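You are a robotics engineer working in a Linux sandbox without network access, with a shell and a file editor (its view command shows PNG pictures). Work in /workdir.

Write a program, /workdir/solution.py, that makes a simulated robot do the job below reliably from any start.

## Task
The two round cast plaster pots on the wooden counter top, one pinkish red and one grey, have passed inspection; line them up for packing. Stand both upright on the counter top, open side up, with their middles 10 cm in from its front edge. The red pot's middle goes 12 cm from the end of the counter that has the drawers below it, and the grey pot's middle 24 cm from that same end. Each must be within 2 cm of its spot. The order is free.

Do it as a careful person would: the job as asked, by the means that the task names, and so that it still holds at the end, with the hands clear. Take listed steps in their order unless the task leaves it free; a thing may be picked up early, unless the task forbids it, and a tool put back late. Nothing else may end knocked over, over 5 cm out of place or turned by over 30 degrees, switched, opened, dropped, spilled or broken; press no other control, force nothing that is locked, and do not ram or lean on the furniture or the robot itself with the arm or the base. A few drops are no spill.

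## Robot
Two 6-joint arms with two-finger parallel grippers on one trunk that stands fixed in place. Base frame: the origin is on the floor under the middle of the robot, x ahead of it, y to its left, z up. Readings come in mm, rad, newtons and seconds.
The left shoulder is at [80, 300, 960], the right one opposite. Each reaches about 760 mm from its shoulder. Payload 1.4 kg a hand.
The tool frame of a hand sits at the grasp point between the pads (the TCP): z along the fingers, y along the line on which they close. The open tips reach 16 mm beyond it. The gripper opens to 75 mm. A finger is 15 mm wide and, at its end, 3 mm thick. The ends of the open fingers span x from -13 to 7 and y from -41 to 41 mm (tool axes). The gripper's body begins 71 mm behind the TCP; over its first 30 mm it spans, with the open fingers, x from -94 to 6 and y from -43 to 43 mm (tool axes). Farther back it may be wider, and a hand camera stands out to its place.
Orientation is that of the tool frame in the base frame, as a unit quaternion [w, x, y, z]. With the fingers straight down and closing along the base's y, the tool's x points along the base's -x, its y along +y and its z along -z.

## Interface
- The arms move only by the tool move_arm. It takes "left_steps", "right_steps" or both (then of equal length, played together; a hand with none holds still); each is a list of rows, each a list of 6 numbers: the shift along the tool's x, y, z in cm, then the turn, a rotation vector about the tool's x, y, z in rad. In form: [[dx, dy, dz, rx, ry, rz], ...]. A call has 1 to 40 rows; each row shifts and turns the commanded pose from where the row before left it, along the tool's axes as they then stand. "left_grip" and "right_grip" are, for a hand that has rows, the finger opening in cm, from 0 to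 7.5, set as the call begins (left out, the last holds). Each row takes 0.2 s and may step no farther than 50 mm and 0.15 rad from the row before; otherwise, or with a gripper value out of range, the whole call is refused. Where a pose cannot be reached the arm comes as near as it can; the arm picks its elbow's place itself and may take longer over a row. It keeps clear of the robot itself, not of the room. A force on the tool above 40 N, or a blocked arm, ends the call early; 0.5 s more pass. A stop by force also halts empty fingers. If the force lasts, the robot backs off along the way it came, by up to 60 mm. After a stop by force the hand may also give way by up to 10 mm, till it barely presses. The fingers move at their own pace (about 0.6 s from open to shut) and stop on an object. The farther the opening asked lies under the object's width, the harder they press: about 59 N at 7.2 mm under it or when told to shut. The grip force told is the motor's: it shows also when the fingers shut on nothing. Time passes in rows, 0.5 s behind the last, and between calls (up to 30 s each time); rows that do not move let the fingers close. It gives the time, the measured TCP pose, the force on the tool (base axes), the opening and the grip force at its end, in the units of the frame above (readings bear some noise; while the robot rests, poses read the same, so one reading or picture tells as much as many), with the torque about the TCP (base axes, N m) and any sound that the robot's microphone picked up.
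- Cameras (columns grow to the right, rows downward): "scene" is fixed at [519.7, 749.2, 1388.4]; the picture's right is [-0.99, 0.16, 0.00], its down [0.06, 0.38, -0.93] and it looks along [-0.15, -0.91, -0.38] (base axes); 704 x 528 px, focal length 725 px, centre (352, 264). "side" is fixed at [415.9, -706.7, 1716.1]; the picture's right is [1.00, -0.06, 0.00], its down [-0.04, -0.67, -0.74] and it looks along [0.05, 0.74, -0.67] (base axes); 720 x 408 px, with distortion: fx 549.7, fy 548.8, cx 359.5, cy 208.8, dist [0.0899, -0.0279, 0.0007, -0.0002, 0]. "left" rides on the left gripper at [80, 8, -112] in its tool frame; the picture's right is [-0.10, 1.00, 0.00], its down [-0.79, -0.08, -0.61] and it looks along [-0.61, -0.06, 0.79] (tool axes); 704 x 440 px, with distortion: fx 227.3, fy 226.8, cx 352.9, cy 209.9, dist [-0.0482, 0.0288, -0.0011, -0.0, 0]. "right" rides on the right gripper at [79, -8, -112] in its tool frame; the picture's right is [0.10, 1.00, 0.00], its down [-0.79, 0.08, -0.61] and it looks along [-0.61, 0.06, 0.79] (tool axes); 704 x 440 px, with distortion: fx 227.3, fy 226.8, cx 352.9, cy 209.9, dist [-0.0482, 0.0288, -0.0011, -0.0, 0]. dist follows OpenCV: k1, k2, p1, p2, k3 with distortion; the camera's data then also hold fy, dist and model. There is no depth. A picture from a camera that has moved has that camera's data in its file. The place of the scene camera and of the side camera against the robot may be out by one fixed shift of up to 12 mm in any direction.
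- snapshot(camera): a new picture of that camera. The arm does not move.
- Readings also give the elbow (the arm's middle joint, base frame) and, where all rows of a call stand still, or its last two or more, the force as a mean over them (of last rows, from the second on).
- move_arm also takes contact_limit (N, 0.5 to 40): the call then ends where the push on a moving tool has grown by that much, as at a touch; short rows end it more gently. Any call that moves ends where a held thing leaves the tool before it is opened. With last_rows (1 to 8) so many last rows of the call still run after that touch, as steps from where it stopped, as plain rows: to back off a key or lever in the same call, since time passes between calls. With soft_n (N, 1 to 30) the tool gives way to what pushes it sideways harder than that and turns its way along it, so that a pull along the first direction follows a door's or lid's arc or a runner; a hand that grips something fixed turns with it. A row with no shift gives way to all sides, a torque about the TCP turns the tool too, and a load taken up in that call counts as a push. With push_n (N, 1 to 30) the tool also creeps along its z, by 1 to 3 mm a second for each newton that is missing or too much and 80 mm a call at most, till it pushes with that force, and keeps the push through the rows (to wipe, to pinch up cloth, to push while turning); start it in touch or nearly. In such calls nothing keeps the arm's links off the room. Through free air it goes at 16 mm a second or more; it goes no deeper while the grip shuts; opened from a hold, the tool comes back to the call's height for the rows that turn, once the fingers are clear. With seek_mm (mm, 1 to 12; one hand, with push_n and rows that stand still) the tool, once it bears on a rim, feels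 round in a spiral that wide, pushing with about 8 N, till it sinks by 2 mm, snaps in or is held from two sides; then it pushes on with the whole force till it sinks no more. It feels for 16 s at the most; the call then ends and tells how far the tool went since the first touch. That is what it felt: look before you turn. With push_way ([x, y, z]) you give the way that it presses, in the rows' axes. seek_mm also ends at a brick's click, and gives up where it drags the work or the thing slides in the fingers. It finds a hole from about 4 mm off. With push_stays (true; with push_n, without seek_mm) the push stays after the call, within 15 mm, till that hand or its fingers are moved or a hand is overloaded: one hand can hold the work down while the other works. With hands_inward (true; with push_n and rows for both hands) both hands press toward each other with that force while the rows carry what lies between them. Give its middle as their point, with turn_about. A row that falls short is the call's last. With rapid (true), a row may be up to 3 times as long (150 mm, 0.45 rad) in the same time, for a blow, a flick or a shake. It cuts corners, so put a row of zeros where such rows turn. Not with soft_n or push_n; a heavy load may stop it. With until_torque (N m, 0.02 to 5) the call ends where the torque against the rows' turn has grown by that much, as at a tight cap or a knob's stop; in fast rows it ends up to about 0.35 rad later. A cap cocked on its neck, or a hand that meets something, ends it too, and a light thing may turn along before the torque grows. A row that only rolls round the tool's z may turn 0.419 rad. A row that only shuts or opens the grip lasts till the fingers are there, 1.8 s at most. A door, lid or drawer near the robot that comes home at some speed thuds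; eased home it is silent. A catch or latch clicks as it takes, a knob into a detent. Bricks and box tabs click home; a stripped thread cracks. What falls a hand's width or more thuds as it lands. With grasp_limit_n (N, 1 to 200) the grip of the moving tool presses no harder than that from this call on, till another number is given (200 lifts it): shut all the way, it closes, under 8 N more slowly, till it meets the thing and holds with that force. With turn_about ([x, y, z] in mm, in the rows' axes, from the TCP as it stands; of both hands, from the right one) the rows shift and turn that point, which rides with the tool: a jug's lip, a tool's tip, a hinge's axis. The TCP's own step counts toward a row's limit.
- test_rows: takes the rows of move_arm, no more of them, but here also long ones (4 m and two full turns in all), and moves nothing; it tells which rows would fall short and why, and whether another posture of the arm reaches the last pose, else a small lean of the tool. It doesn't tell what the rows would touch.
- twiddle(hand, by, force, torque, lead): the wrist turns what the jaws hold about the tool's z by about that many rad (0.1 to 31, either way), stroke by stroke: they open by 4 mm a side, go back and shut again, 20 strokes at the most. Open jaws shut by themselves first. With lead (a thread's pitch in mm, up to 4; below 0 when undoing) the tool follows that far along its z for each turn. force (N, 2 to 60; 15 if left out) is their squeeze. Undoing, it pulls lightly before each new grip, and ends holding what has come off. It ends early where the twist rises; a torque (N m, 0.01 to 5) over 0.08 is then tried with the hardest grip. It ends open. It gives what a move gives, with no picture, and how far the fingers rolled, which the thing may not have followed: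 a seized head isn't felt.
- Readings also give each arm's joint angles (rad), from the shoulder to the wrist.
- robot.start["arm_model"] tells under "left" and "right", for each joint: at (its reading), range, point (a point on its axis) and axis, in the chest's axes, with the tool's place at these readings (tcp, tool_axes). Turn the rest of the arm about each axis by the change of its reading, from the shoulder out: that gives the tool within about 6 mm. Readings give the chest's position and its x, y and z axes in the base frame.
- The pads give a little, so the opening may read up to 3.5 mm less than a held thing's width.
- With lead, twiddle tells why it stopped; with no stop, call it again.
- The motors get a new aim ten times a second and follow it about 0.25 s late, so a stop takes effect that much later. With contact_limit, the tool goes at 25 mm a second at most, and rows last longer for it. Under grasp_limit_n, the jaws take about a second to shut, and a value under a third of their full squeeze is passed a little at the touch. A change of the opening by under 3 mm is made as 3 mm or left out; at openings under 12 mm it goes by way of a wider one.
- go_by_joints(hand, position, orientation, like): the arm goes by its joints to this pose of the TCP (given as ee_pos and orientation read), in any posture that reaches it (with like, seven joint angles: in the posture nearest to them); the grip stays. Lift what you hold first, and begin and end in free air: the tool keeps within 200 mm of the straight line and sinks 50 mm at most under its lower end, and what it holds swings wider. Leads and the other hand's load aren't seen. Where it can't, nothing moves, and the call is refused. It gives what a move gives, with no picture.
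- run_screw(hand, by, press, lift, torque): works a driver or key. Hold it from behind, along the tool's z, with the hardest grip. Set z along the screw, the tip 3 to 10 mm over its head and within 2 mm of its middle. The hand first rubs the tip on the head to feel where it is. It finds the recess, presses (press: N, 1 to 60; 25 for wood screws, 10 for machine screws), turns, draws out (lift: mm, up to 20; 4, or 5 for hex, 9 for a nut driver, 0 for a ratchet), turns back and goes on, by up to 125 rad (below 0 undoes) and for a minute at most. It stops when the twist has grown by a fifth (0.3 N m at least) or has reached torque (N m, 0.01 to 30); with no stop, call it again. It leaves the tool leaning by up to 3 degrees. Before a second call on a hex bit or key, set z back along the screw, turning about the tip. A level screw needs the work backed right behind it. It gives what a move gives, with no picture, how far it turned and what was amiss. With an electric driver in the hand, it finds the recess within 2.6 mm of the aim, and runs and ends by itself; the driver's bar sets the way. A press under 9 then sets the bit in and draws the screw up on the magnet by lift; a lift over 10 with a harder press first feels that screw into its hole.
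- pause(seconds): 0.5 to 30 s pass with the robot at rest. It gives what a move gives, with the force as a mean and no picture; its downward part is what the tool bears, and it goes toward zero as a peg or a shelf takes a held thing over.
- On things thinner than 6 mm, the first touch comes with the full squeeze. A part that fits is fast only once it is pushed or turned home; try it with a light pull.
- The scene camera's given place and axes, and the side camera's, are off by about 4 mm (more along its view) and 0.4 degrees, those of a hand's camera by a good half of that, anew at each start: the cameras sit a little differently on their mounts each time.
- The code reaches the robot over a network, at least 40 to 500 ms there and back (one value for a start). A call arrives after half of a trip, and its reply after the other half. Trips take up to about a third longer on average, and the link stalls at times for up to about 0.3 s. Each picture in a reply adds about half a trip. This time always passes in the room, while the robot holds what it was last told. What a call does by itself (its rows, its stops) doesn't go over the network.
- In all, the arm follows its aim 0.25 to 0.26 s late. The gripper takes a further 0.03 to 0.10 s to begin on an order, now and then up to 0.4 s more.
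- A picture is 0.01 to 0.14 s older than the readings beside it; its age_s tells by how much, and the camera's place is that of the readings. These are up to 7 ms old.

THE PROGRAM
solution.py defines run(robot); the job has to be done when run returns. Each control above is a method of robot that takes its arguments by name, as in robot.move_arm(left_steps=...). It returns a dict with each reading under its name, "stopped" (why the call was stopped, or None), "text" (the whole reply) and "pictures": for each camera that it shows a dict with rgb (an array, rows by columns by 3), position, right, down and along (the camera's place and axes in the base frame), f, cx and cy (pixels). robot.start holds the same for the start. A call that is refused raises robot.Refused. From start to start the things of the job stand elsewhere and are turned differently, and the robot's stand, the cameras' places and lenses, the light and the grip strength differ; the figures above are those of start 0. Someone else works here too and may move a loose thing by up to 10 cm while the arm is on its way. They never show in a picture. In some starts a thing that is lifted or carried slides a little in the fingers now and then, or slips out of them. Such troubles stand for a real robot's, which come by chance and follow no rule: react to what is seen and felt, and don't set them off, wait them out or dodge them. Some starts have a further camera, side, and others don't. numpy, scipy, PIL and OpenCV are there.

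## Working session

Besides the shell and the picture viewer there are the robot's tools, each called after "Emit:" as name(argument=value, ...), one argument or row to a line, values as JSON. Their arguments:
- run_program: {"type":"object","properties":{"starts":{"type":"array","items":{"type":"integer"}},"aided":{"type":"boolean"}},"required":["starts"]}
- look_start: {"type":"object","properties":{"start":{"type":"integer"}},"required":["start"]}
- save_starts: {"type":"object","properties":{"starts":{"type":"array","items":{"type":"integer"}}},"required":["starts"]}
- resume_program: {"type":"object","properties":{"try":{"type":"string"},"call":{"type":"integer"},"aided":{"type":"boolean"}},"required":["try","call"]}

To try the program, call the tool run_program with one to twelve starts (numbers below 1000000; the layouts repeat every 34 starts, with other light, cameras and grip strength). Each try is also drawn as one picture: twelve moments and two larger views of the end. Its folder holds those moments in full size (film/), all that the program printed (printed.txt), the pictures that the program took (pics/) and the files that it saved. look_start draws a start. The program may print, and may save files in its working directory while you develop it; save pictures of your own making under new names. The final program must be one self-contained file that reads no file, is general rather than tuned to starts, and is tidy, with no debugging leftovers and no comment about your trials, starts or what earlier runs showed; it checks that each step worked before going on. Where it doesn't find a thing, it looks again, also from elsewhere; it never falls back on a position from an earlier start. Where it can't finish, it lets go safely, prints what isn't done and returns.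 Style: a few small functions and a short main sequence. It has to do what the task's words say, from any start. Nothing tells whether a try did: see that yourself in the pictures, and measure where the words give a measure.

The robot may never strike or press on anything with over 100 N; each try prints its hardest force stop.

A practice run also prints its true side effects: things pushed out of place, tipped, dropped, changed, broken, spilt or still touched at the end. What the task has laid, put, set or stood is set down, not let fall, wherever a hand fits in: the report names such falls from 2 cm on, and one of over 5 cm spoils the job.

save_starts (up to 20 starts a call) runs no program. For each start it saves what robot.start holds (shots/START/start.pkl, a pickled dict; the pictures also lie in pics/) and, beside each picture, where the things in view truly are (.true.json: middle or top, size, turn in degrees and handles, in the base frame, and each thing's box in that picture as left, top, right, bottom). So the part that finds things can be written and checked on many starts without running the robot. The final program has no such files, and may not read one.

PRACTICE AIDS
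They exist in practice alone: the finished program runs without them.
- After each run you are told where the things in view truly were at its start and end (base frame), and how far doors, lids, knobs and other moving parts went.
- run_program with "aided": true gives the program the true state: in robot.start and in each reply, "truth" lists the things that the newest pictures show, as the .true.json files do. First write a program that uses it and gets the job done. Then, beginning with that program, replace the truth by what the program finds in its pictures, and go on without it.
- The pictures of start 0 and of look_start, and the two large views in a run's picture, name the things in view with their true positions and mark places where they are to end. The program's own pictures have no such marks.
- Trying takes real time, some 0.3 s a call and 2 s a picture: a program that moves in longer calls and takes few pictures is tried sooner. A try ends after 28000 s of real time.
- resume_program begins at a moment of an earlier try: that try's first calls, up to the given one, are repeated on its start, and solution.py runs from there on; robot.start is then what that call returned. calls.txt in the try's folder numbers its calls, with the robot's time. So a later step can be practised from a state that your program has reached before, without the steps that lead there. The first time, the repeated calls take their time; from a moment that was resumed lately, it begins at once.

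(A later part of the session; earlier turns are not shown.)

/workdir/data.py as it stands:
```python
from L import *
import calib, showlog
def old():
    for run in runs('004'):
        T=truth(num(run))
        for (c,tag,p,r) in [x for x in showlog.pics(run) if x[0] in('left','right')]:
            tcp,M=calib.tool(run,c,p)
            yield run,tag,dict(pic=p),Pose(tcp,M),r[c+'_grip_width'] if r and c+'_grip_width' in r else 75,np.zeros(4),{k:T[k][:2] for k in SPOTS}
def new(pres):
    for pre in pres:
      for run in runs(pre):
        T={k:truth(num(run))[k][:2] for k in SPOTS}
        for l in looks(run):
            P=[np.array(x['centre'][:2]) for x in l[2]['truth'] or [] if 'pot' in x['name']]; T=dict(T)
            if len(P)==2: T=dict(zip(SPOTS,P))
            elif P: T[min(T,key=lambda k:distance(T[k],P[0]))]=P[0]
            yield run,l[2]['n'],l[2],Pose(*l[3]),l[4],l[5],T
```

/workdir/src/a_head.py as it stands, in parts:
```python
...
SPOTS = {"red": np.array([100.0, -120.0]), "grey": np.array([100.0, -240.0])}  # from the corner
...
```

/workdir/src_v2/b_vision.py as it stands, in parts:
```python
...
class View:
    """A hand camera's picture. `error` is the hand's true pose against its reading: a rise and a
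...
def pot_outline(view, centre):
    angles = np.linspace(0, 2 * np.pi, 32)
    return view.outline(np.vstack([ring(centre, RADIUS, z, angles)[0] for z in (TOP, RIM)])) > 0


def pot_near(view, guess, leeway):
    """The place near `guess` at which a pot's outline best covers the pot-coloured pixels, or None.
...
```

View /workdir/m/o.png

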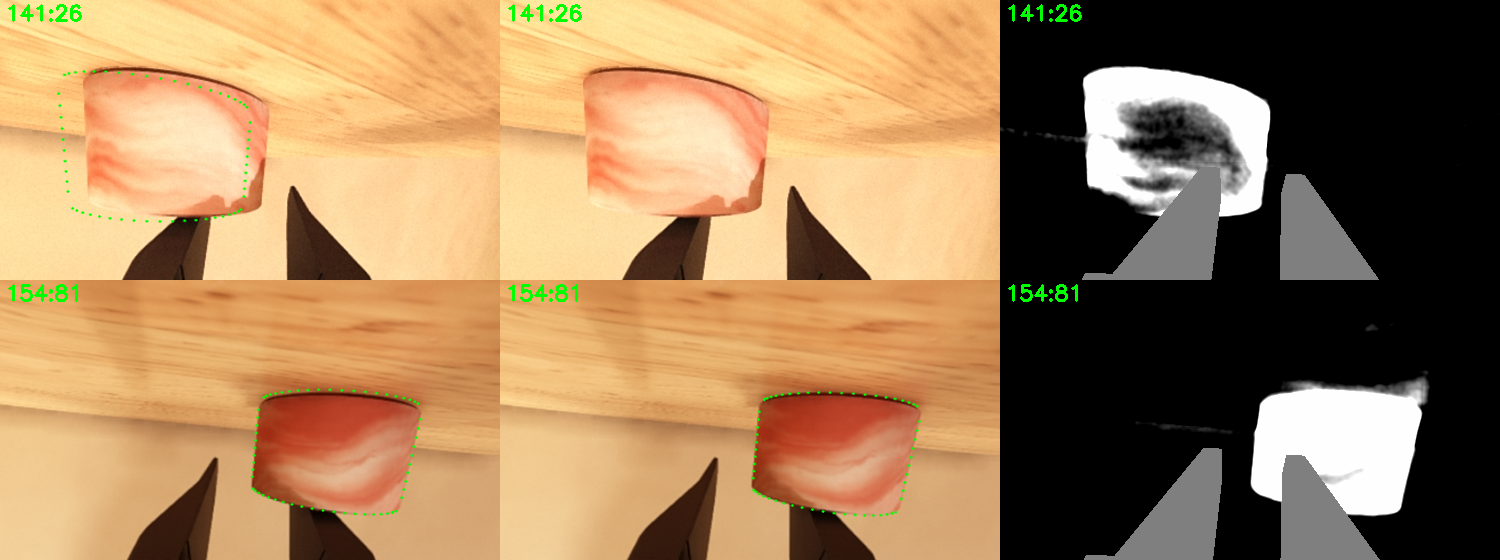

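```bash
cd /workdir && cat mk.sh && wc -l src/*.py && cat src/a_head.py src/b_vision.py
```

```text
#!/bin/bash
cd /workdir; cat src/*.py > solution.py; [ "$1" = final ] || cat dev.py >> solution.py; python3 -c "import ast;ast.parse(open('solution.py').read())"
   58 src/a_head.py
  240 src/b_vision.py
  135 src/c_arm.py
   76 src/d_plan.py
  147 src/e_job.py
  656 total
"""Line two plaster pots up along the front edge of the counter.

The pots are wider than the jaws, so a hand pinches a pot's wall and carries it just above the
wood. The arms' readings are off by degrees, so every picture of a hand camera is fitted with a
model of the pots and the counter's edges, which also tells where the hand truly is.
Lengths are in mm, angles in degrees, places in the base frame.
"""
from collections import namedtuple
from functools import lru_cache
from itertools import product

import cv2
import numpy as np
from scipy.ndimage import gaussian_filter1d, minimum_filter1d
from scipy.optimize import least_squares, minimize
from scipy.spatial.transform import Rotation

SPOTS = {"red": np.array([100.0, -120.0]), "grey": np.array([100.0, -240.0])}  # from the corner
TOP, SLAB = 910.0, 39.0                  # the counter top's height and thickness
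RADIUS, BORE, RIM = 46.0, 38.0, 964.0    # a pot's outer and inner radius, and its rim's height
BEVEL = 1.3                              # at a pot's foot
LID = 1033.0                             # the height of the gift box's top
ZONE = (300.0, 950.0), (-380.0, 450.0)   # x and y where the pots are looked for
WOOD = (450.0, 900.0), (-450.0, 200.0)   # x and y where there is counter top, wherever the robot stands
HUES = np.array([[1.0, 1, 1], [-2, 0, 1], [1, -1, 1]])  # log RGB to pinkness, warmth and light
UP = np.array([0.0, 0.0, 1.0])
FINGER = np.array([[7, 0, 16], [-8, 0, 16], [7, 4, 16], [-8, 4, 16], [8, 0, -66], [8, 22, -66],
                   [-65, 0, -66], [-65, 22, -66]], float)  # corners, tool frame, y from the pad
BASE, SHOULDER = np.array([60.0, 300.0, 0.0]), 20.0  # the left arm's first axis; the shoulder from it
LINKS = np.array([264.0, 252.3, 73.8])   # upper arm, forearm, wrist
WRIST = np.array([-43.7, 0.0, -166.4])   # in the tool frame
AHEAD = np.array([[0.0, 0, 1], [0, 1, 0], [-1, 0, 0]])  # tool axes with the fingers level
SPAN = 507.0                             # a straighter arm shakes
JOINT_RANGE = np.array([[-140, -20, 19, -70, -85, -110], [140, 170, 158, 101, 85, 110]])
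SHUT, OPEN = 14.0, 50.0
# The stages of a hop: how far up and back the hand is from the pinch.
HOVER, LOOK, NEAR, HOLD, CARRY, LOW = (132, 120), (66, 75), (38, 20), (0, 0), (13, 0), (6, 0)

Pose = namedtuple("Pose", "pos axes")
Obstacle = namedtuple("Obstacle", "low high radius top")  # a rectangle widened by the radius
Grip = namedtuple("Grip", "side skew pitch short")  # which wall, the fingers' heading, slant and shortfall
Hop = namedtuple("Hop", "name arm grip end")


def distance(a, b):
    return float(np.linalg.norm(np.subtract(a, b)))


def turn(degrees):
    """The rotation matrix of a rotation vector."""
    return Rotation.from_rotvec(degrees, degrees=True).as_matrix()


def finger_corners(opening):
    """The corners of both fingers in the tool frame."""
    finger = FINGER + [0, opening / 2, 0]
    return finger, finger * [1, -1, 1]


# ---------------------------------------------------------------- seeing

class View:
    """A hand camera's picture. `error` is the hand's true pose against its reading: a rise and a
    rotation vector in tool axes."""

    def __init__(self, picture, hand, opening, error):
        self.matrix = np.array([[picture["f"], 0, picture["cx"]],
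                                [0, picture.get("fy", picture["f"]), picture["cy"]], [0, 0, 1]])
        self.dist = np.array(picture.get("dist", np.zeros(5)), float)
        axes = np.array([picture["right"], picture["down"], picture["along"]]).T
        self.hand, self.mount = hand, Pose((picture["position"] - hand.pos) @ hand.axes, hand.axes.T @ axes)
        self.error = np.zeros(4)
        self.shape = picture["rgb"].shape[:2]
        self.hidden = self.gripper_mask(hand, opening)
        self.error = np.array(error, float)
        self.rgb = cv2.GaussianBlur(picture["rgb"].astype(np.float32), (0, 0), 0.8) + 8
        self.sort_colours()

    def gripper_mask(self, hand, opening):
        body = np.array(list(product([8, -30], [-56, 56], [-66, -150])), float)
        parts = [part @ hand.axes.T + hand.pos for part in (*finger_corners(opening), body)]
        return cv2.dilate(sum(map(self.outline, parts)), np.ones((13, 13))) > 0

    def sort_colours(self):
        """Wood and wall are of one hue each; the pots are a little pinker than either, the box much."""
        hues = np.log(cv2.GaussianBlur(self.rgb, (0, 0), 1.2)) @ HUES
        usual = np.abs(hues[..., 0] - np.percentile(hues[~self.hidden, 0], 40)) < 0.14
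        wood = (self.outline(list(product(*WOOD, [TOP]))) > 0) & usual & ~self.hidden
        self.hues = hues - np.median(hues[wood], axis=0)
        pink = self.hues[..., 0]
        smooth = np.where(self.hidden, 1, cv2.GaussianBlur(pink, (0, 0), 5))
        backdrop = cv2.morphologyEx(smooth, cv2.MORPH_OPEN, np.ones((161, 161))).clip(0, 0.09)
        self.box = (pink > 0.8) & ~self.hidden
        unsure = (cv2.dilate(np.uint8(self.box), np.ones((7, 7))) > 0) | self.hidden
        self.likeness = ((pink - backdrop - 0.085) / 0.04).clip(-1, 1) * ~unsure

    def camera(self):
        """The camera's true place and axes."""
        axes = self.hand.axes @ turn(self.error[1:])
        return self.hand.pos + self.error[0] * UP + axes @ self.mount.pos, axes @ self.mount.axes

    def project(self, points):
        place, axes = self.camera()
        local = (np.reshape(points, (-1, 3)) - place) @ axes
        local[:, 2] = np.maximum(local[:, 2], np.hypot(local[:, 0], local[:, 1]) / 2.2)
        pixels = cv2.projectPoints(local, np.zeros(3), np.zeros(3), self.matrix, self.dist)[0]
        return pixels.reshape(*np.shape(points)[:-1], 2)

    def on_plane(self, pixels, height):
        """Where the rays through these pixels meet a level plane."""
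        place, axes = self.camera()
        flat = cv2.undistortPoints(np.reshape(pixels, (-1, 1, 2)).astype(float), self.matrix, self.dist)
        rays = np.c_[flat[:, 0], np.ones(len(flat))] @ axes.T
        return (place + rays * (height - place[2]) / np.minimum(rays[:, 2:], -1e-3))[:, :2]

    def outline(self, points):
        """The mask of the convex body with these corners."""
        hull = cv2.convexHull(np.int32(np.round(self.project(points))))
        return cv2.fillConvexPoly(np.zeros(self.shape, np.uint8), hull, 1)

    def change(self, pixels, blur):
        """The change of pinkness, warmth and light along the first axis of a grid of pixels; zero
        where it is out of sight."""
        grid = np.float32(pixels).reshape(len(pixels), -1, 2)
        values = cv2.remap(self.rgb, grid, None, cv2.INTER_LINEAR, borderMode=cv2.BORDER_REPLICATE)
        seen = cv2.remap(np.uint8(~self.hidden), grid, None, cv2.INTER_NEAREST)
        slope = gaussian_filter1d(values, blur, axis=0, order=1) / gaussian_filter1d(values, 8 * blur, axis=0)
        change = slope @ [[1.3, 0.7, 0.23], [-2.6, 0, 0.23], [1.3, -0.7, 0.23]]
        return (change * minimum_filter1d(seen, 7, axis=0)[..., None]).reshape(*pixels.shape[:-1], 3)

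    def snap(self, points, tangents, reach):
        """The image's strongest edge across each outline point: pixels, normals, which were found."""
        pixels = self.project(points)
        along = self.project(points + tangents) - pixels
        along /= np.linalg.norm(along, axis=1, keepdims=True) + 1e-9
        normals = along[:, ::-1] * [-1, 1]
        steps = np.arange(-reach - 2, reach + 2.1, 0.5)
        grid = pixels + steps[:, None, None, None] * normals + np.arange(-2, 3)[:, None, None] * along
        edge = np.linalg.norm(self.change(grid, 1.5).mean(1), axis=2).T
        best = (edge * np.exp(-0.35 * (steps / reach) ** 2))[:, 4:-4].argmax(1) + 4
        before, peak, after = (edge[np.arange(len(edge)), best + k] for k in (-1, 0, 1))
        shift = steps[best] + np.clip(0.25 * (before - after) / (before - 2 * peak + after - 1e-9), -0.5, 0.5)
        return pixels + normals * shift[:, None], normals, (peak > 0.004) & (edge[:, 2:-2].min(1) > 0)


def ring(centre, radius, height, angles):
    """Points on a level circle, and its tangents there."""
    cos, sin, zero = np.cos(angles), np.sin(angles), np.zeros(len(angles))
    return np.c_[centre[0] + radius * cos, centre[1] + radius * sin, zero + height], np.c_[-sin, cos, zero]


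def pot_edges(view, centre, with_bore):
    """Points and tangents on the outline of a pot as this camera sees it."""
    place = view.camera()[0]
    gap = place[:2] - centre
    blur = np.hypot(*gap) / 800  # an edge shows a little inside the true one
    radius, foot, rim = RADIUS - blur, TOP + blur / 2, RIM - blur / 2
    near, half = np.arctan2(gap[1], gap[0]), np.arccos(min(1, RADIUS / np.hypot(*gap)))
    front = near + np.linspace(-half, half, 24)[2:-2]
    back = near + np.linspace(half, 2 * np.pi - half, 28)[2:-2]
    parts = [ring(centre, radius - BEVEL, foot, front), ring(centre, radius, rim, back if place[2] > RIM else front)]
    for side in (-half, half):
        points, _ = ring(centre, radius, np.linspace(TOP + 6, RIM - 6, 10), np.full(10, near + side))
        parts.append((points, np.tile(UP, (10, 1))))
    if with_bore and place[2] > RIM + 0.2 * np.hypot(*gap):
        parts.append(ring(centre, BORE, RIM, np.linspace(0, 2 * np.pi, 36, endpoint=False)))
    return [np.vstack(column) for column in zip(*parts)]


def pot_outline(view, centre):
    angles = np.linspace(0, 2 * np.pi, 32)
    return view.outline(np.vstack([ring(centre, RADIUS, z, angles)[0] for z in (TOP, RIM)])) > 0


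def pot_near(view, guess, leeway):
    """The place near `guess` at which a pot's outline best covers the pot-coloured pixels, or None.
    The hand may be about `leeway` higher or lower than thought."""
    rise = view.error[0]

    def misfit(state):
        view.error[0] = rise + state[2] * leeway / 15
        return (state[2] / 5) ** 2 - view.likeness[pot_outline(view, state[:2])].sum()

    simplex = np.append(guess, 0) + 15 * np.eye(4, 3)
    options = dict(initial_simplex=simplex, xatol=1, fatol=5, maxfev=150)
    state = minimize(misfit, simplex[3], method="Nelder-Mead", options=options).x
    misfit(state)
    inside = pot_outline(view, state[:2])
    around = (cv2.dilate(np.uint8(inside), np.ones((17, 17))) > 0) & ~inside
    seen = (inside & ~view.hidden).sum()
    filled = seen > max(200, 0.55 * inside.sum()) and view.likeness[inside].sum() > 0.45 * seen
    if filled and view.likeness[around].sum() < 0:
        return state[:2]
    view.error[0] = rise
    return None


def colour_of(view, centre):
    """Which pot this is. Shade warms every colour, so the light counts too."""
    hues = view.hues[pot_outline(view, centre) & (view.likeness > 0)]
    return "red" if np.median(hues, axis=0) @ [1, 1, 0.28] > 0 else "grey"


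def spot_pots(view):
    """The rough places of the pots in sight, by name. The thickest pot-coloured patch is tried first;
    a pot that is found no longer counts for the next."""
    untried, pots = view.outline(list(product(*ZONE, [TOP, RIM]))), {}
    for _ in range(12):
        depth = cv2.distanceTransform(untried * (view.likeness > 0), cv2.DIST_L2, 5)
        _, radius, _, pixel = cv2.minMaxLoc(depth)
        if radius < 5 or len(pots) == len(SPOTS):
            break
        cv2.circle(untried, pixel, int(1.5 * radius), 0, -1)
        place = pot_near(view, view.on_plane(pixel, (TOP + RIM) / 2)[0], 1)
        if place is not None:
            pots.setdefault(colour_of(view, place), place)
            view.likeness[pot_outline(view, place)] = 0
    return pots


def fan(offsets, lengths):
    """Lines at these offsets, each with a range of slopes: their points' two coordinates."""
    across = offsets[:, None, None] + np.linspace(-0.15, 0.15, 31)[:, None] * (lengths - lengths.mean())
    return np.broadcast_arrays(across, lengths)


def spot_corner(view):
    """Roughly where the counter's front edge meets the end with the drawers, or None. The front is
    where dark green gives way to wood; the end is the clearest line near where that stops."""
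    def change(x, y, height=TOP - SLAB):
        return view.change(view.project(np.stack([x, y, 0 * x + height], -1)), 2)

    x, y = fan(np.arange(220.0, 620, 3), np.arange(-100.0, 200, 8))
    contrast = np.sqrt((change(x, y) @ [1, 0, 1]).clip(0)).mean(2) ** 2
    best = np.unravel_index(contrast.argmax(), contrast.shape)
    pixel = view.project([x[best].mean(), y[best].mean(), TOP - SLAB])
    view.error[1:] += np.degrees(np.polyfit(y[best], x[best], 1)[0]) * UP @ view.hand.axes
    front = view.on_plane(pixel, TOP - SLAB)[0, 0]

    x, y = np.meshgrid(front + np.arange(-21.0, 22, 3), np.arange(0.0, 600, 3), indexing="ij")
    stop = y[0, np.cumsum(change(x, y)[7] @ [1, 0, 1] - 0.4 * contrast[best]).argmax()]

    y, x = fan(stop + np.arange(-30.0, 60, 1.5), front + np.arange(10.0, 400, 6))
    clarity = np.linalg.norm(change(x, y, TOP - SLAB * (view.camera()[0][1] > stop)).mean(2), axis=-1)
    end = y[np.unravel_index(clarity.argmax(), clarity.shape)].mean()
    in_sight = view.project([front, end + 30, TOP - SLAB])[1] > 5
    view.debug = contrast.max(), stop, clarity.max(), 0
    return np.array([front, end]) if contrast.max() > 0.03 and clarity.max() > 0.004 and in_sight else None


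def spot_box(view):
    """Two opposite corners of the gift box, or None: the stretch that it hides at the height of its
    foot and near that of its lid alike."""
    mask = cv2.morphologyEx(np.uint8(view.box), cv2.MORPH_CLOSE, np.ones((9, 9)))
    outlines = cv2.findContours(mask, cv2.RETR_EXTERNAL, cv2.CHAIN_APPROX_SIMPLE)[0]
    pixels = max(outlines, key=cv2.contourArea, default=None)
    if pixels is None or cv2.contourArea(pixels) < 600:
        return None
    foot, lid = view.on_plane(pixels, TOP), view.on_plane(pixels, TOP + 75)
    return np.array([np.maximum(foot.min(0), lid.min(0)), np.minimum(foot.max(0), lid.max(0))])


def counter_edges(view, corner):
    """Points and tangents on the counter's front and end outline: the slab's lower edge where the
    camera looks at its face."""
    place, along = view.camera()[0], np.arange(15.0, 550, 10)[:, None]
    front = np.append(corner, TOP - SLAB * (place[0] < corner[0])) + along * [0, -1, 0]
    end = np.append(corner, TOP - SLAB * (place[1] > corner[1])) + along * [1, 0, 0]
    return np.vstack([front, end]), np.repeat([[0.0, 1, 0], [1, 0, 0]], len(along), axis=0)


def fit(view, things, doubt):
    """Refine the things' places and the view's error till the outlines lie on the picture's edges.
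    `doubt` is how far the error may be from its present value. Things that don't fit are dropped."""
    names, prior = list(things), view.error.copy()
    view.support = {}
    state = np.concatenate([prior, *things.values()])
    start = state.copy()
    spread = np.r_[doubt, np.full(2 * len(names), 100.0)]
    for reach in (6, 5, 4, 3, 2, 2):
        places, found = state[4:].reshape(-1, 2), []
        for name, place in zip(names, places):
            points, tangents = counter_edges(view, place) if name == "corner" else pot_edges(view, place, reach < 3)
            pixels, normals, good = view.snap(points, tangents, reach)
            found.append((points[good] - np.append(place, 0), pixels[good], normals[good]))

        def misses(state):
            view.error = state[:4]
            return [((view.project(points + np.append(place, 0)) - pixels) * normals).sum(1) if len(points) else []
                    for place, (points, pixels, normals) in zip(state[4:].reshape(-1, 2), found)]

        state = least_squares(lambda s: np.concatenate([*misses(s), 2 * (s - start) / spread]), state,
                              loss="cauchy", f_scale=max(0.6, reach / 4)).x
        left = misses(state)
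    view.support = {name: (int((np.abs(miss) < 1).sum()), len(miss)) for name, miss in zip(names, left)}
    return {name: place for name, place, miss in zip(names, state[4:].reshape(-1, 2), left)
            if (np.abs(miss) < 1).sum() > max(20, (0.85 if name == "corner" else 0.6) * len(miss))}
```

```bash
cd /workdir && cat src/c_arm.py src/d_plan.py
```

```text
# ---------------------------------------------------------------- moving

def attitude(heading, pitch):
    """Tool axes with level jaws, the fingers raised by `pitch` from straight down toward `heading`."""
    angles = np.stack(np.broadcast_arrays(heading, 90 - pitch), axis=-1)
    axes = Rotation.from_euler("ZY", angles.reshape(-1, 2), degrees=True).as_matrix() @ AHEAD
    return axes.reshape(*angles.shape[:-1], 3, 3)


def joint_angles(base, pose):
    """The joint angles for tool poses, and the span from the shoulder to the wrist that they need."""
    x, y, z = np.moveaxis(pose.pos + pose.axes @ WRIST - base, -1, 0)
    yaw, (upper, fore, wrist) = np.arctan2(y, x), LINKS
    across = np.einsum("...i,...ij->j...", np.stack([-np.sin(yaw), np.cos(yaw), 0 * yaw], -1), pose.axes)
    fingers = np.moveaxis(pose.axes[..., 2], -1, 0)
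    dip = np.arctan2(-fingers[2], fingers[0] * np.cos(yaw) + fingers[1] * np.sin(yaw))
    out, up = np.hypot(x, y) - SHOULDER - wrist * np.cos(dip), z + wrist * np.sin(dip)
    span = np.hypot(out, up)
    elbow = np.arccos((np.minimum(span, SPAN) ** 2 - upper ** 2 - fore ** 2) / (2 * upper * fore))
    shoulder = np.arctan2(up, out) + np.arctan2(fore * np.sin(elbow), upper + fore * np.cos(elbow))
    angles = [yaw, shoulder, elbow, shoulder - elbow + dip, np.arcsin(across[2]), np.arctan2(*across[:2])]
    return np.degrees(np.stack(angles, -1)), span


def tool_poses(base, angles):
    """The tool poses for rows of joint angles."""
    yaw, shoulder, elbow, bend, swing, roll = np.radians(angles).T
    slopes = np.array([shoulder, shoulder - elbow, shoulder - elbow - bend])
    out, up = SHOULDER + LINKS @ np.cos(slopes), LINKS @ np.sin(slopes)
    hand = Rotation.from_rotvec(np.outer(yaw, UP)) * Rotation.from_euler("YZX", np.c_[-slopes[2], swing, roll])
    axes = hand.as_matrix() @ AHEAD
    return Pose(base + np.c_[out * np.cos(yaw), out * np.sin(yaw), up] - axes @ WRIST, axes)


def steps(start, poses):
    """The rows of move_arm that lead through these poses."""
    before = np.concatenate([[start.axes], poses.axes[:-1]]).transpose(0, 2, 1)
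    shifts = before @ np.diff(np.vstack([start.pos, poses.pos]), axis=0)[..., None]
    return np.c_[shifts[..., 0] / 10, Rotation.from_matrix(before @ poses.axes).as_rotvec()].tolist()


class Arm:
    """One arm. It learns how far each joint lags behind its aim, and from the pictures how far the
    hand is from its reading: `droop` per mm of reach and `twist`, a rotation vector in tool axes."""

    def __init__(self, robot, name):
        self.robot, self.name, self.side = robot, name, 1 if name == "left" else -1
        self.base = np.array(robot.start["chest position"]) + BASE * [1, self.side, 1]
        self.droop, self.twist, self.sag, self.friction = 0.0, np.zeros(3), np.zeros(6), np.zeros(6)
        self.missed = []  # places and grips at which it failed
        self.read(robot.start)
        self.aim = self.pose

    def read(self, reply):
        axes = Rotation.from_quat(np.roll(reply[self.name + "_orientation"], -1)).as_matrix()
        self.pose = Pose(np.array(reply[self.name + "_ee_pos"]), axes)
        self.opening = reply[self.name + "_grip_width"]

    def reach(self, pos):
        return np.linalg.norm((pos - self.base)[..., :2], axis=-1)

    def reading(self, pose):
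        """What the arm reads when the hand is truly at this pose."""
        return Pose(pose.pos + self.droop * self.reach(pose.pos)[..., None] * UP, pose.axes @ turn(-self.twist))

    def hand(self):
        """The hand's true pose."""
        pos, axes = self.pose
        return Pose(pos - self.droop * self.reach(pos) * UP, axes @ turn(self.twist))

    def send(self, poses, opening):
        """Lead the aim through these poses and let the arm settle. False if the call was refused or
        stopped, or if the fingers gave way."""
        order = {self.name + "_steps": steps(self.aim, poses) + [[0] * 6] * 2}
        if opening is not None:
            order[self.name + "_grip"] = opening / 10
        try:
            reply = self.robot.move_arm(**order)
        except self.robot.Refused:
            return False
        before = self.opening
        self.read(reply)
        fell_short = reply["stopped"] or "out of reach" in reply["text"]
        self.aim = self.pose if fell_short else Pose(poses.pos[-1], poses.axes[-1])
        return not reply["stopped"] and (opening is not None or abs(self.opening - before) < 2)

    def set_fingers(self, opening):
        self.send(Pose(*(np.array([part] * 3) for part in self.aim)), opening)

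    def path(self, goal, count):
        """Joint angles along the straight way to a reading, eased in and out."""
        shares = np.sin(np.linspace(0, np.pi / 2, count + 1))[:, None] ** 2
        pos, axes = self.pose
        spin = Rotation.from_matrix(goal.axes @ axes.T).as_rotvec(degrees=True)
        return joint_angles(self.base, Pose(pos + shares * (goal.pos - pos), turn(shares * spin) @ axes))[0]

    def move(self, target, pace=1.0, opening=None, touching=False):
        """Go straight to a true pose, and learn from the miss unless something is in touch."""
        goal = self.reading(target)
        travel = np.abs(np.diff(self.path(goal, 12), axis=0)).max(1).sum()
        count = max(travel / 3, distance(goal.pos, self.pose.pos) / 22) / pace
        angles = self.path(goal, min(37, int(count) + 2))
        way = np.sign(np.diff(angles, axis=0).round(6))
        aims = (angles[1:] + self.sag + self.friction * way).clip(*JOINT_RANGE)
        lead_in = (joint_angles(self.base, self.aim)[0] + aims[0]) / 2
        went = self.send(tool_poses(self.base, np.vstack([lead_in, aims])), opening)
        if went and not touching:
            surprise = aims[-1] - joint_angles(self.base, self.pose)[0] - self.sag - self.friction * way[-1]
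            self.sag = (self.sag + surprise / 2).clip(-3, 3)
            self.friction = (self.friction + surprise / 2 * way[-1]).clip(0, 1.3)
        return went

    def settle(self, target, within):
        """Move slowly till the hand is this close to the target. False if a move went wrong."""
        for _ in range(4):
            if not self.move(target, 0.5):
                return False
            if distance(self.hand().pos, target.pos) < within:
                break
        return True

    def park(self):
        """Hold the hand in front of the counter, turned away from the other one."""
        heading = self.side * 25
        pos = self.base * [1, 1, 0] + turn(heading * UP) @ [220, 0, 1120]
        return self.move(Pose(pos, attitude(heading, 35)), opening=SHUT)

    def look(self):
        picture = self.robot.snapshot(camera=self.name)["pictures"][self.name]
        return View(picture, self.pose, self.opening, np.r_[-self.droop * self.reach(self.pose.pos), self.twist])

    def trust(self, view):
        self.droop, self.twist = -view.error[0] / self.reach(self.pose.pos), view.error[1:]


# ---------------------------------------------------------------- planning

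GRIPS = np.array([*product((-1, 1), (0, -17, 17, -35, 35), range(25, 66, 5), [0]),
                  *((side, 17 * side, 65, short) for side in (-1, 1) for short in (12, 24))], float)
HAND = np.array([[x, side * y, z] for side in (-1, 1) for x, y, z in (
    (7, 29, 16), (-8, 29, 16), (7, 38, -25), (-36, 38, -25), (8, 47, -66), (-94, 47, -70), (8, 45, -105),
    (-5, 35, -170), (45, 8, -125), (90, 19, -102), (90, 19, -124))], float)  # its outermost points


def hand_pose(arm, grip, place, stage):
    """The hand's pose at a stage of pinching the side wall of a pot at this place. A grip that stays
    short of the pot's middle takes the wall with the fingertips alone."""
    gap, (rise, back) = place - arm.base[:2], np.transpose(stage)
    axes = attitude(np.degrees(np.arctan2(gap[..., 1], gap[..., 0])) + grip.skew, grip.pitch)
    aside = grip.side * ((RADIUS + BORE) / 2 - grip.short / 5)
    height = RIM - 12 + 0.14 * grip.pitch + grip.short / 6 + rise
    across, ahead = axes[..., 1], np.cross(axes[..., 1], UP)
    shifts = (aside, across), (-back - grip.short, ahead), (height, UP)
    return Pose(place @ np.eye(2, 3) + sum(np.asarray(length)[..., None] * way for length, way in shifts), axes)


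def clearance(points, obstacles):
    """How far each point is from the nearest obstacle."""
    flat = points[..., :2]
    return np.min([np.maximum(np.linalg.norm(flat - flat.clip(low, high), axis=-1) - radius, points[..., 2] - top)
                   for low, high, radius, top in obstacles], axis=0)


def best_grip(arm, start, end, obstacles):
    """The cost of carrying a pot straight to `end` with this arm's best grip, and that grip."""
    gaps = clearance(np.linspace([*start, TOP], [*end, TOP], 40), obstacles) - RADIUS
    if gaps.min() < min(8, gaps[0] - 1):
        return np.inf, None
    stages = [HOVER, LOOK, NEAR, *[HOLD] * 12, NEAR, LOOK, HOVER]
    grips = Grip(*GRIPS.T[..., None])
    poses = hand_pose(arm, grips, np.vstack([[start] * 3, np.linspace(start, end, 12), [end] * 3]), stages)
    angles, span = joint_angles(arm.base, arm.reading(poses))
    room = clearance(poses.pos[..., None, :] + HAND @ poses.axes.swapaxes(-1, -2), obstacles).min((1, 2))
    cost = (np.abs(GRIPS - [0, 0, 35, 0]) @ [0, 1 / 150, 1 / 100, 1 / 5]
            + (np.maximum(0, span.max(1) - SPAN + 19) / 14) ** 2 + (np.maximum(0, 28 - room) / 14) ** 2)
    for place, grip in arm.missed:
        cost += (distance(place, start) < 30) * np.exp(-np.abs(GRIPS - grip) @ [0.4, 0.03, 0.05, 0.05])
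    bent = (angles != angles.clip(*JOINT_RANGE)).any((1, 2))
    cost[bent | (room < 0) | (span.max(1) > SPAN + 18)] = np.inf
    squeeze = (max(0, min(24, gaps[0]) - gaps.min()) / 10) ** 2
    return 1 + distance(start, end) / 1000 + squeeze + cost.min(), Grip(*GRIPS[cost.argmin()])


def next_hop(arms, scene, goals):
    """The first hop of the cheapest way to bring these pots to their goals, with one stop on the way
    where that helps. None if no pot can be brought nearer."""
    boxes = [Obstacle(*scene["box"], 4, LID)] if "box" in scene else []
    stops = [tuple(scene["corner"] + offset) for offset in product((90, 160, 230), range(-100, -560, -75))]

    @lru_cache(None)
    def hop(name, start, end, other):
        obstacles = [Obstacle(other, other, RADIUS, RIM), *boxes]
        options = [(*best_grip(arm, start, end, obstacles), arm) for arm in arms]
        cost, grip, arm = min(options, key=lambda option: option[0])
        return cost, Hop(name, arm, grip, np.array(end))

    def search(places, spare):
        todo = [(name, goal) for name, goal in targets.items() if places[name] != goal]
        best = sum(20 + distance(places[name], goal) / 20 for name, goal in todo), None
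        for name, end in todo + list(product(SPOTS, stops)) * spare:
            if best[0] > len(todo) + 1.5 * (end != targets[name]):
                cost, first = hop(name, places[name], end, *(places[other] for other in SPOTS if other != name))
                if cost < best[0]:
                    cost += search({**places, name: end}, spare and end == targets[name])[0]
                    best = min(best, (cost, first), key=lambda option: option[0])
        return best

    targets = {name: tuple(goals.get(name, scene[name])) for name in SPOTS}
    return search({name: tuple(scene[name]) for name in SPOTS}, True)[1]
```

```bash
cd /workdir && cat src/e_job.py; cat dev.py; ls
```

```text
# ---------------------------------------------------------------- the job

VIEWPOINTS = (60, -8), (60, 14), (190, 12), (40, -22), (130, 0)  # in from the counter's end, heading
ROUNDS = 16


def view_counter(arm, corner, inset, heading):
    """What is seen from a viewpoint tied to the corner. The hand follows the corner till it is
    found where it was thought to be."""
    for _ in range(3):
        arm.move(Pose(np.append(corner - [75, inset], 1115), attitude(heading, 28)), opening=SHUT)
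        view = arm.look()
        rough = spot_corner(view)
        found = {} if rough is None else fit(view, {"corner": rough, **spot_pots(view)}, [10, 3, 3, 3])
        if "corner" not in found:
            break
        arm.trust(view)
        if distance(corner, found["corner"]) < 25:
            box = spot_box(view) if heading < 0 else None
            return found if box is None else {**found, "box": box}
        corner = found["corner"]
    return {}


def survey(arm, last):
    """Find the corner, the pots and the box anew, from as many viewpoints as that takes."""
    scene, corner = {}, last.get("corner", arm.base[:2] + [260, -70])
    for viewpoint in VIEWPOINTS:
        found = view_counter(arm, corner, *viewpoint)
        for name, place in found.items():
            corner = scene.setdefault("corner", found["corner"])
            scene.setdefault(name, place - found["corner"] + corner)
        if all(name in scene for name in (*SPOTS, "box")):
            break
    if "box" in last:
        scene.setdefault("box", last["box"])
    return scene


def close_in(arm, grip, place):
    """Bring the open fingers astride the pot's wall, looking again at each stage. Gives the pot's
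    place as this hand sees it, or None if the pot has gone or the hand didn't get there."""
    if not arm.move(hand_pose(arm, grip, place, HOVER), opening=OPEN):
        return None
    for stage, leeway, doubt, within in ((LOOK, 35, 3, 12), (NEAR, 12, 1, 3), (HOLD, 12, 0.5, 3)):
        for _ in range(3):
            if not arm.settle(hand_pose(arm, grip, place, stage), min(within, 6)):
                return None
            view = arm.look()
            rough = pot_near(view, place, 5 * doubt)
            found = {} if rough is None else fit(view, {"pot": rough}, np.multiply([5, 1, 1, 1], doubt))
            if "pot" not in found or distance(found["pot"], place) > leeway:
                return None
            arm.trust(view)
            place = found["pot"]
            miss = distance(arm.hand().pos, hand_pose(arm, grip, place, stage).pos)
            if miss < 2 * within:
                break
    return place if miss < 12 else None


def holds(arm):
    return 4 < arm.opening < 26


def lower(arm):
    """Lower what the hand holds in small steps till the counter stops it."""
    pos, axes = arm.hand()
    for depth in range(6, 50, 6):
        height = arm.hand().pos[2]
        if not (holds(arm) and arm.move(Pose(pos - depth * UP, axes), 0.4, touching=True)):
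            break
        if arm.hand().pos[2] > max(height - 2, pos[2] - depth + 6):
            break


def carry(arm, grip, start, end):
    """Pinch the pot, carry it just above the wood and set it down at `end`, or sooner if it slides
    in the fingers. True if it got there."""
    unloaded = arm.sag, arm.friction
    arm.set_fingers(0)
    way = np.linspace(start, end, int(distance(start, end) / 120) + 2)
    legs = [*((place, CARRY, 5) for place in way), (end, LOW, 2.5)]
    arrived = all(holds(arm) and arm.settle(hand_pose(arm, grip, place, stage), within)
                  for place, stage, within in legs)
    lower(arm)
    arm.sag, arm.friction = unloaded
    arm.move(arm.hand(), touching=True)
    if arm.opening > 4:
        arm.set_fingers(OPEN)
    return arrived


def withdraw(arm):
    """Rise clear of the pot, steeply at first."""
    axes = arm.hand().axes
    for height, slope in ((1000, 0.55), (1090, 1.0)):
        pos = arm.hand().pos
        arm.settle(Pose(pos + max(0, height - pos[2]) * (UP - slope * np.cross(axes[:, 1], UP)), axes), 12)


def shift_pot(hop, place):
    """Carry out one hop. On a short one, its end moves with what this hand makes of the pot's place."""
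    _, arm, grip, end = hop
    seen = close_in(arm, grip, place)
    if seen is None or not carry(arm, grip, seen, end + (seen - place) * (distance(place, end) < 60)):
        arm.missed.append((place, grip))
    withdraw(arm)


def astray(scene, within):
    """The goals of the pots that are farther than this from them."""
    goals = {name: scene["corner"] + spot for name, spot in SPOTS.items() if name in scene}
    return {name: goal for name, goal in goals.items() if distance(scene[name], goal) > within}


def report(scene):
    for name, spot in SPOTS.items():
        if name not in scene:
            print(f"Not done: the {name} pot was not found standing on the counter.")
        elif name in astray(scene, 18):
            print(f"Not done: the {name} pot is {distance(scene[name], scene['corner'] + spot):.0f} mm off.")


def run(robot):
    left, right = arms = Arm(robot, "left"), Arm(robot, "right")
    for arm in arms:
        pos, axes = arm.pose
        arm.move(Pose(np.append(pos[:2] - [10, 0], max(pos[2], RIM + 30)), axes))
        arm.park()
    scene = survey(left, {})
    for attempt in range(ROUNDS):
        if all(name in scene for name in SPOTS):
            goals = astray(scene, 10 + attempt / 4)
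            if not goals:
                break
            hop = next_hop(arms, scene, goals)
            if hop and hop.arm is left:
                shift_pot(hop, scene[hop.name])
            elif hop and left.park():
                shift_pot(hop, scene[hop.name])
                right.park()
        scene = survey(left, scene)
    left.park()
    report(scene)


# ---- development harness
import pickle, traceback
np.set_printoptions(suppress=True, precision=1, linewidth=200)
LOG=[]
def note(*a): LOG.append(('note',' '.join(str(x) for x in a)))
_move=Arm.move; _look=Arm.look
def _m(self,target,*a,**k):
    before=self.hand(); ok=_move(self,target,*a,**k)
    LOG.append(('move',self.name,tuple(target),tuple(before),tuple(self.hand()),tuple(self.pose),self.sag.copy(),self.friction.copy(),a,k)); return ok
def _l(self):
    v=_look(self); LOG.append(['look',self.name,self.robot.last,tuple(self.pose),self.opening,v.error.copy()]); return v
Arm.move=_m; Arm.look=_l
def spy(name):
    f=globals()[name]
    def g(*a,**k):
        LOG.append(('in',name)); r=f(*a,**k)
        if name=='next_hop' and r is not None: LOG.append(('out',name,(r.name,r.arm.name,tuple(r.grip),r.end)))
        elif name=='fit': LOG.append(('out',name,r,a[0].error.copy(),dict(a[0].support)))
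        elif name=='survey': LOG.append(('out',name,dict(r)))
        else: LOG.append(('out',name,r))
        return r
    globals()[name]=g
for _n in ('next_hop','fit','survey','close_in','carry','withdraw'): spy(_n)
class Spy:
    def __init__(s,r): s.r=r; s.start=r.start; s.Refused=r.Refused; s.n=0
    def move_arm(s,**k):
        r=s.r.move_arm(**k); s.n+=1
        LOG.append(('call',s.n,{a:(b if 'steps' not in a else len(b)) for a,b in k.items()},{a:b for a,b in r.items() if a not in('pictures',)})); return r
    def snapshot(s,**k):
        r=s.r.snapshot(**k); s.n+=1; s.last=dict(pic=r['pictures'][k['camera']],truth=r.get('truth'),n=s.n); return r
_run=run
def run(robot):
    try: _run(Spy(robot))
    finally: pickle.dump(LOG,open('log.pkl','wb'))
L.py
base.py
calib.py
data.py
dev.py
jfit.py
kin.py
lib.py
m
mk.sh
mont.py
p2.py
p3.py
p4.py
pics
plot.py
runs
shots
showlog.py
sm.py
solution.py
src
src_v1
src_v2
start0
summ.py
t_a.py
t_b.py
t_bias.py
t_c.py
t_cl.py
t_cl2.py
t_close.py
t_col.py
t_d.py
t_id.py
t_k.py
t_m.py
t_mask.py
t_mc.py
t_plan.py
t_shape.py
t_sp.py
t_sur.py
t_w.py
tr.py
```

```bash
cd /workdir && cat t_w.py; echo ------; cat t_sur.py; echo ------; cat t_d.py; echo ------; cat L.py; echo -----; cat sm.py; ls runs | tail -50
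```

```text
from data import *
D=list(new(sys.argv[1].split(',')))
R=[]
for run,n,l,pose,op,err,T in D:
    v=View(l['pic'],pose,op,err)
    if op<30: continue
    k=min(SPOTS,key=lambda k:np.hypot(*(T[k]-pose.pos[:2]-(60 if pose.pos[2]>1005 else 0)*pose.axes[:2,2])))
    p=pot_near(v,T[k],10)
    if p is None: R.append((-1,run,n,k,v,l)); continue
    o=pot_outline(v,p)&~v.hidden; R.append((v.likeness[o].mean(),run,n,k,v,l))
R.sort(key=lambda r:r[0]); print(len(R),np.round([r[0] for r in R[:30]],2).tolist())
ims=[];lab=[]
for s,run,n,k,v,l in R[:12]:
    m=cv2.cvtColor(np.uint8(v.likeness*127+127),cv2.COLOR_GRAY2BGR); m[v.box]=(255,0,255)
    ims+=[l['pic']['rgb'][:260,:,::-1].copy(),m[:260]]; lab+=[run[9:]+' '+str(n),'']
mont(ims,'m/o.png',4,420,lab)
------
from data import *
D=[d for d in new(sys.argv[1].split(',')) if d[4]<20]
ims=[];lab=[];E=[]
for run,n,l,pose,op,err,T in D:
    if pose.pos[1]<0: continue
    C=truth(num(run))['corner'][:2]
    v=View(l['pic'],pose,op,err); c=spot_corner(v); bad=[]
    if c is None: print(run,n,'no corner',np.round(v.debug,3)); continue
    P=spot_pots(v); th=fit(v,{'corner':c,**P},[10,3,3,3])
    if 'corner' not in th: print(run,n,'corner dropped',v.support); continue
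    for k in SPOTS:
        o=pot_outline(v,T[k]-C+th['corner']); vis=(o&~v.hidden).sum()/max(1,o.sum())
        if k in th:
            e=th[k]-th['corner']-T[k]+C; E.append(e)
            if np.hypot(*e)>9: bad.append((k,'off',e.round(),T[k]-C,round(vis,2)))
        elif k in P: bad.append((k,'dropped',(P[k]-T[k]).round(),v.support[k],round(vis,2)))
        elif vis>0.75 and o.sum()>250: bad.append((k,'miss',round(vis,2)))
    if bad: print(run,n,bad); ims.append(draw([0,0,l],v,{**P,**th})[:280]); lab.append(run[9:]+' '+str(n))
print(len(E),np.mean(E,0),np.std(E,0))
if ims: mont(ims[:12],'m/o.png',3,600,lab)
------
from data import *
ims=[];lab=[]
for a in sys.argv[1:]:
    run,n=a.split(':')
    for r,m,l,pose,op,err,T in new([run]):
        if m==int(n):
            v=View(l['pic'],pose,op,err); k=min(SPOTS,key=lambda k:distance(T[k],pose.pos[:2])); p=pot_near(v,T[k],8); e=v.error.copy()
            im=draw([0,0,l],v,{k:p if p is not None else T[k]}); th={} if p is None else fit(v,{k:p},[5,1,1,1]); print(a,p,e,th,v.error,getattr(v,'support',0))
            ims+=[im[:280,100:600],draw([0,0,l],v,th)[:280,100:600],cv2.cvtColor(np.uint8(v.likeness*127+127),cv2.COLOR_GRAY2BGR)[:280,100:600]]; lab+=[a[9:]]*3
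mont(ims,'m/o.png',3,500,lab)
------
import sys,glob,time,os
from lib import *
from mont import mont
for f in sorted(glob.glob('/workdir/src/*.py')): exec(open(f).read())
np.set_printoptions(suppress=True, precision=1, linewidth=200)
def log(run): return pickle.load(open(f'/workdir/runs/{run}/log.pkl','rb'))
def looks(run): return [l for l in log(run) if l[0]=='look']
def view_of(l,err=None): return View(l[2]['pic'],Pose(*l[3]),l[4],l[5] if err is None else err)
def num(run): return int(run.split('start')[1].split('_')[0])
def runs(pre): return sorted([os.path.basename(d) for d in glob.glob(f'/workdir/runs/{pre}*')],key=lambda r:(r[:3],num(r)))
def draw(l,v,things):
    im=l[2]['pic']['rgb'][:,:,::-1].copy()
    for k,c in things.items():
        if c is None: continue
        P=counter_edges(v,c)[0] if k=='corner' else pot_edges(v,c,True)[0]
        dots(im,v.project(P),(0,255,0) if k!='corner' else (255,0,0))
    return im
-----
from L import *
def pots(t): return [np.array(x['centre'][:2]) for x in t or [] if 'pot' in x['name']]
for run in runs(sys.argv[1]):
    C=truth(num(run))['corner'][:2]; ev=[]; views=0; fz=0; stage=''; last=None; zmax=0; SE=[]
    for l in log(run):
        if l[0]=='in' and l[1]!='fit': stage=l[1]; views=0
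        if l[0]=='look':
            views+=1; n=l[2]['n']
            if len(pots(l[2]['truth']))==2: P=pots(l[2]['truth'])
        if l[0]=='call':
            h='left' if 'left_steps' in l[2] else 'right'; r=l[3]; fz=max(fz,np.linalg.norm(r[h+'_ft_force'])); w=r[h+'_grip_width']; cn=l[1]
            if r['stopped']: ev.append('[%s]'%('drop' if 'left the tool' in r['stopped'] else r['stopped'][:40]))
            elif 'out of reach' in r['text']: ev.append('[oor%d]'%cn)
        if l[0]=='out':
            if l[1]=='survey':
                s=l[2]
                if views>1: ev.append('v%d'%views)
                if all(k in s for k in SPOTS):
                    last=[s[k]-s['corner']-SPOTS[k] for k in SPOTS]
                    if 'P' in dir() and looks(run)[0][2]['truth']: SE.append(max(distance(s[k]-s['corner'],p-C) for k,p in zip(SPOTS,P)))
                else: ev.append('INCOMPLETE')
            if l[1]=='next_hop': ev.append(l[2][0][0]+l[2][1][0].upper()+str(int(l[2][2][2]))+('s%d'%l[2][2][3] if l[2][2][3:] and l[2][2][3] else '') if l[2] else 'NOHOP')
            if l[1]=='close_in' and l[2] is None: ev.append('!c%d'%n)
            if l[1]=='carry' and not l[2]: ev.append('!k%d'%cn)
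    print(run[9:],[round(distance(p-C,SPOTS[k])) for k,p in zip(SPOTS,P)] if SE else '','est',[round(np.hypot(*e)) for e in last],'se',round(max(SE)) if SE else '','F',round(fz),*ev)
004_start0
004_start10
004_start16
004_start3
004_start32
004_start4
004_start6
005_start1
005_start10
006_start34
006_start37
006_start40
006_start42
006_start43
006_start44
006_start50
006_start52
006_start66
007_start35
007_start40
008_start101
008_start70
008_start71
008_start72
008_start73
008_start74
008_start78
008_start79
008_start84
008_start86
008_start87
008_start96
009_start105
009_start110
009_start111
009_start134
009_start72
009_start78
009_start80
009_start85
009_start88
009_start91
009_start92
009_start99
010_start139
010_start141
010_start142
010_start146
010_start154
010_start155
```

```bash
cd /workdir && cat data.py; time python3 t_w.py 008,009,010; time python3 t_sur.py 008,009,010
```

```text
from L import *
import calib, showlog
def old():
    for run in runs('004'):
        T=truth(num(run))
        for (c,tag,p,r) in [x for x in showlog.pics(run) if x[0] in('left','right')]:
            tcp,M=calib.tool(run,c,p)
            yield run,tag,dict(pic=p),Pose(tcp,M),r[c+'_grip_width'] if r and c+'_grip_width' in r else 75,np.zeros(4),{k:T[k][:2] for k in SPOTS}
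def new(pres):
    for pre in pres:
      for run in runs(pre):
        T={k:truth(num(run))[k][:2] for k in SPOTS}
        for l in looks(run):
            P=[np.array(x['centre'][:2]) for x in l[2]['truth'] or [] if 'pot' in x['name']]; T=dict(T)
            if len(P)==2: T=dict(zip(SPOTS,P))
            elif P: T[min(T,key=lambda k:distance(T[k],P[0]))]=P[0]
            yield run,l[2]['n'],l[2],Pose(*l[3]),l[4],l[5],T
008_start72 6 no corner [  0.1 288.    0.    0. ]
008_start72 8 no corner [  0. 264.   0.   0.]
008_start73 136 no corner [  0.1 255.    0.    0. ]
008_start73 138 no corner [  0. 201.   0.   0.]
008_start78 8 no corner [  0.1 237.    0.    0. ]
008_start84 6 [('red', 'off', array([  9., -25.]), array([ 335., -357.]), np.float64(1.0)), ('grey', 'off', array([ -0., -21.]), array([ 186., -496.]), np.float64(1.0))]
009_start78 10 [('grey', 'off', array([-3.,  9.]), array([ 102., -474.]), np.float64(1.0))]
009_start80 17 [('red', 'miss', np.float64(1.0))]
009_start80 19 [('red', 'miss', np.float64(1.0))]
009_start105 8 [('red', 'off', array([ 9., -5.]), array([ 370., -377.]), np.float64(0.99))]
349 [-0.5  1.5] [1.7 2.7]bash:  4372 Killed                     python3 t_w.py 008,009,010

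real	2m30.880s
user	0m25.703s
sys	1m1.020s

real	1m14.989s
user	1m39.856s
sys	0m4.187s
```

```bash
cd /workdir; free -g; nproc; cat > t_w2.py <<'EOF'
from data import *
R=[]
for run,n,l,pose,op,err,T in new(sys.argv[1].split(',')):
    if op<30: continue
    v=View(l['pic'],pose,op,err)
    k=min(SPOTS,key=lambda k:np.hypot(*(T[k]-pose.pos[:2]-(60 if pose.pos[2]>1005 else 0)*pose.axes[:2,2])))
    p=pot_near(v,T[k],10)
    if p is None: R.append((-1,run,n,k)); continue
    o=pot_outline(v,p)&~v.hidden; R.append((round(float(v.likeness[o].mean()),2),run,n,k))
R.sort(key=lambda r:r[0]); print(len(R))
for r in R[:25]: print(r)
EOF
time python3 t_w2.py 008,009,010
```

```text
               total        used        free      shared  buff/cache   available
Mem:               3           0           3           0           0           3
Swap:              0           0           0
2
359
(-1, '010_start141', 26, 'red')
(0.5, '009_start80', 30, 'grey')
(0.64, '008_start79', 17, 'red')
(0.74, '008_start79', 12, 'red')
(0.75, '010_start141', 68, 'grey')
(0.78, '010_start154', 167, 'grey')
(0.79, '010_start142', 61, 'grey')
(0.8, '008_start79', 20, 'red')
(0.84, '008_start87', 17, 'red')
(0.85, '009_start92', 16, 'grey')
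(0.85, '010_start141', 24, 'red')
(0.86, '008_start73', 94, 'grey')
(0.86, '009_start88', 11, 'red')
(0.86, '009_start99', 49, 'grey')
(0.86, '010_start141', 39, 'red')
(0.87, '010_start155', 31, 'red')
(0.87, '010_start155', 36, 'red')
(0.88, '008_start86', 19, 'grey')
(0.88, '008_start87', 14, 'red')
(0.88, '009_start78', 49, 'red')
(0.88, '009_start80', 24, 'grey')
(0.88, '010_start155', 41, 'red')
(0.89, '008_start71', 68, 'red')
(0.89, '008_start73', 67, 'red')
(0.89, '009_start80', 28, 'grey')
real	0m29.623s
user	0m28.892s
sys	0m0.597s
```

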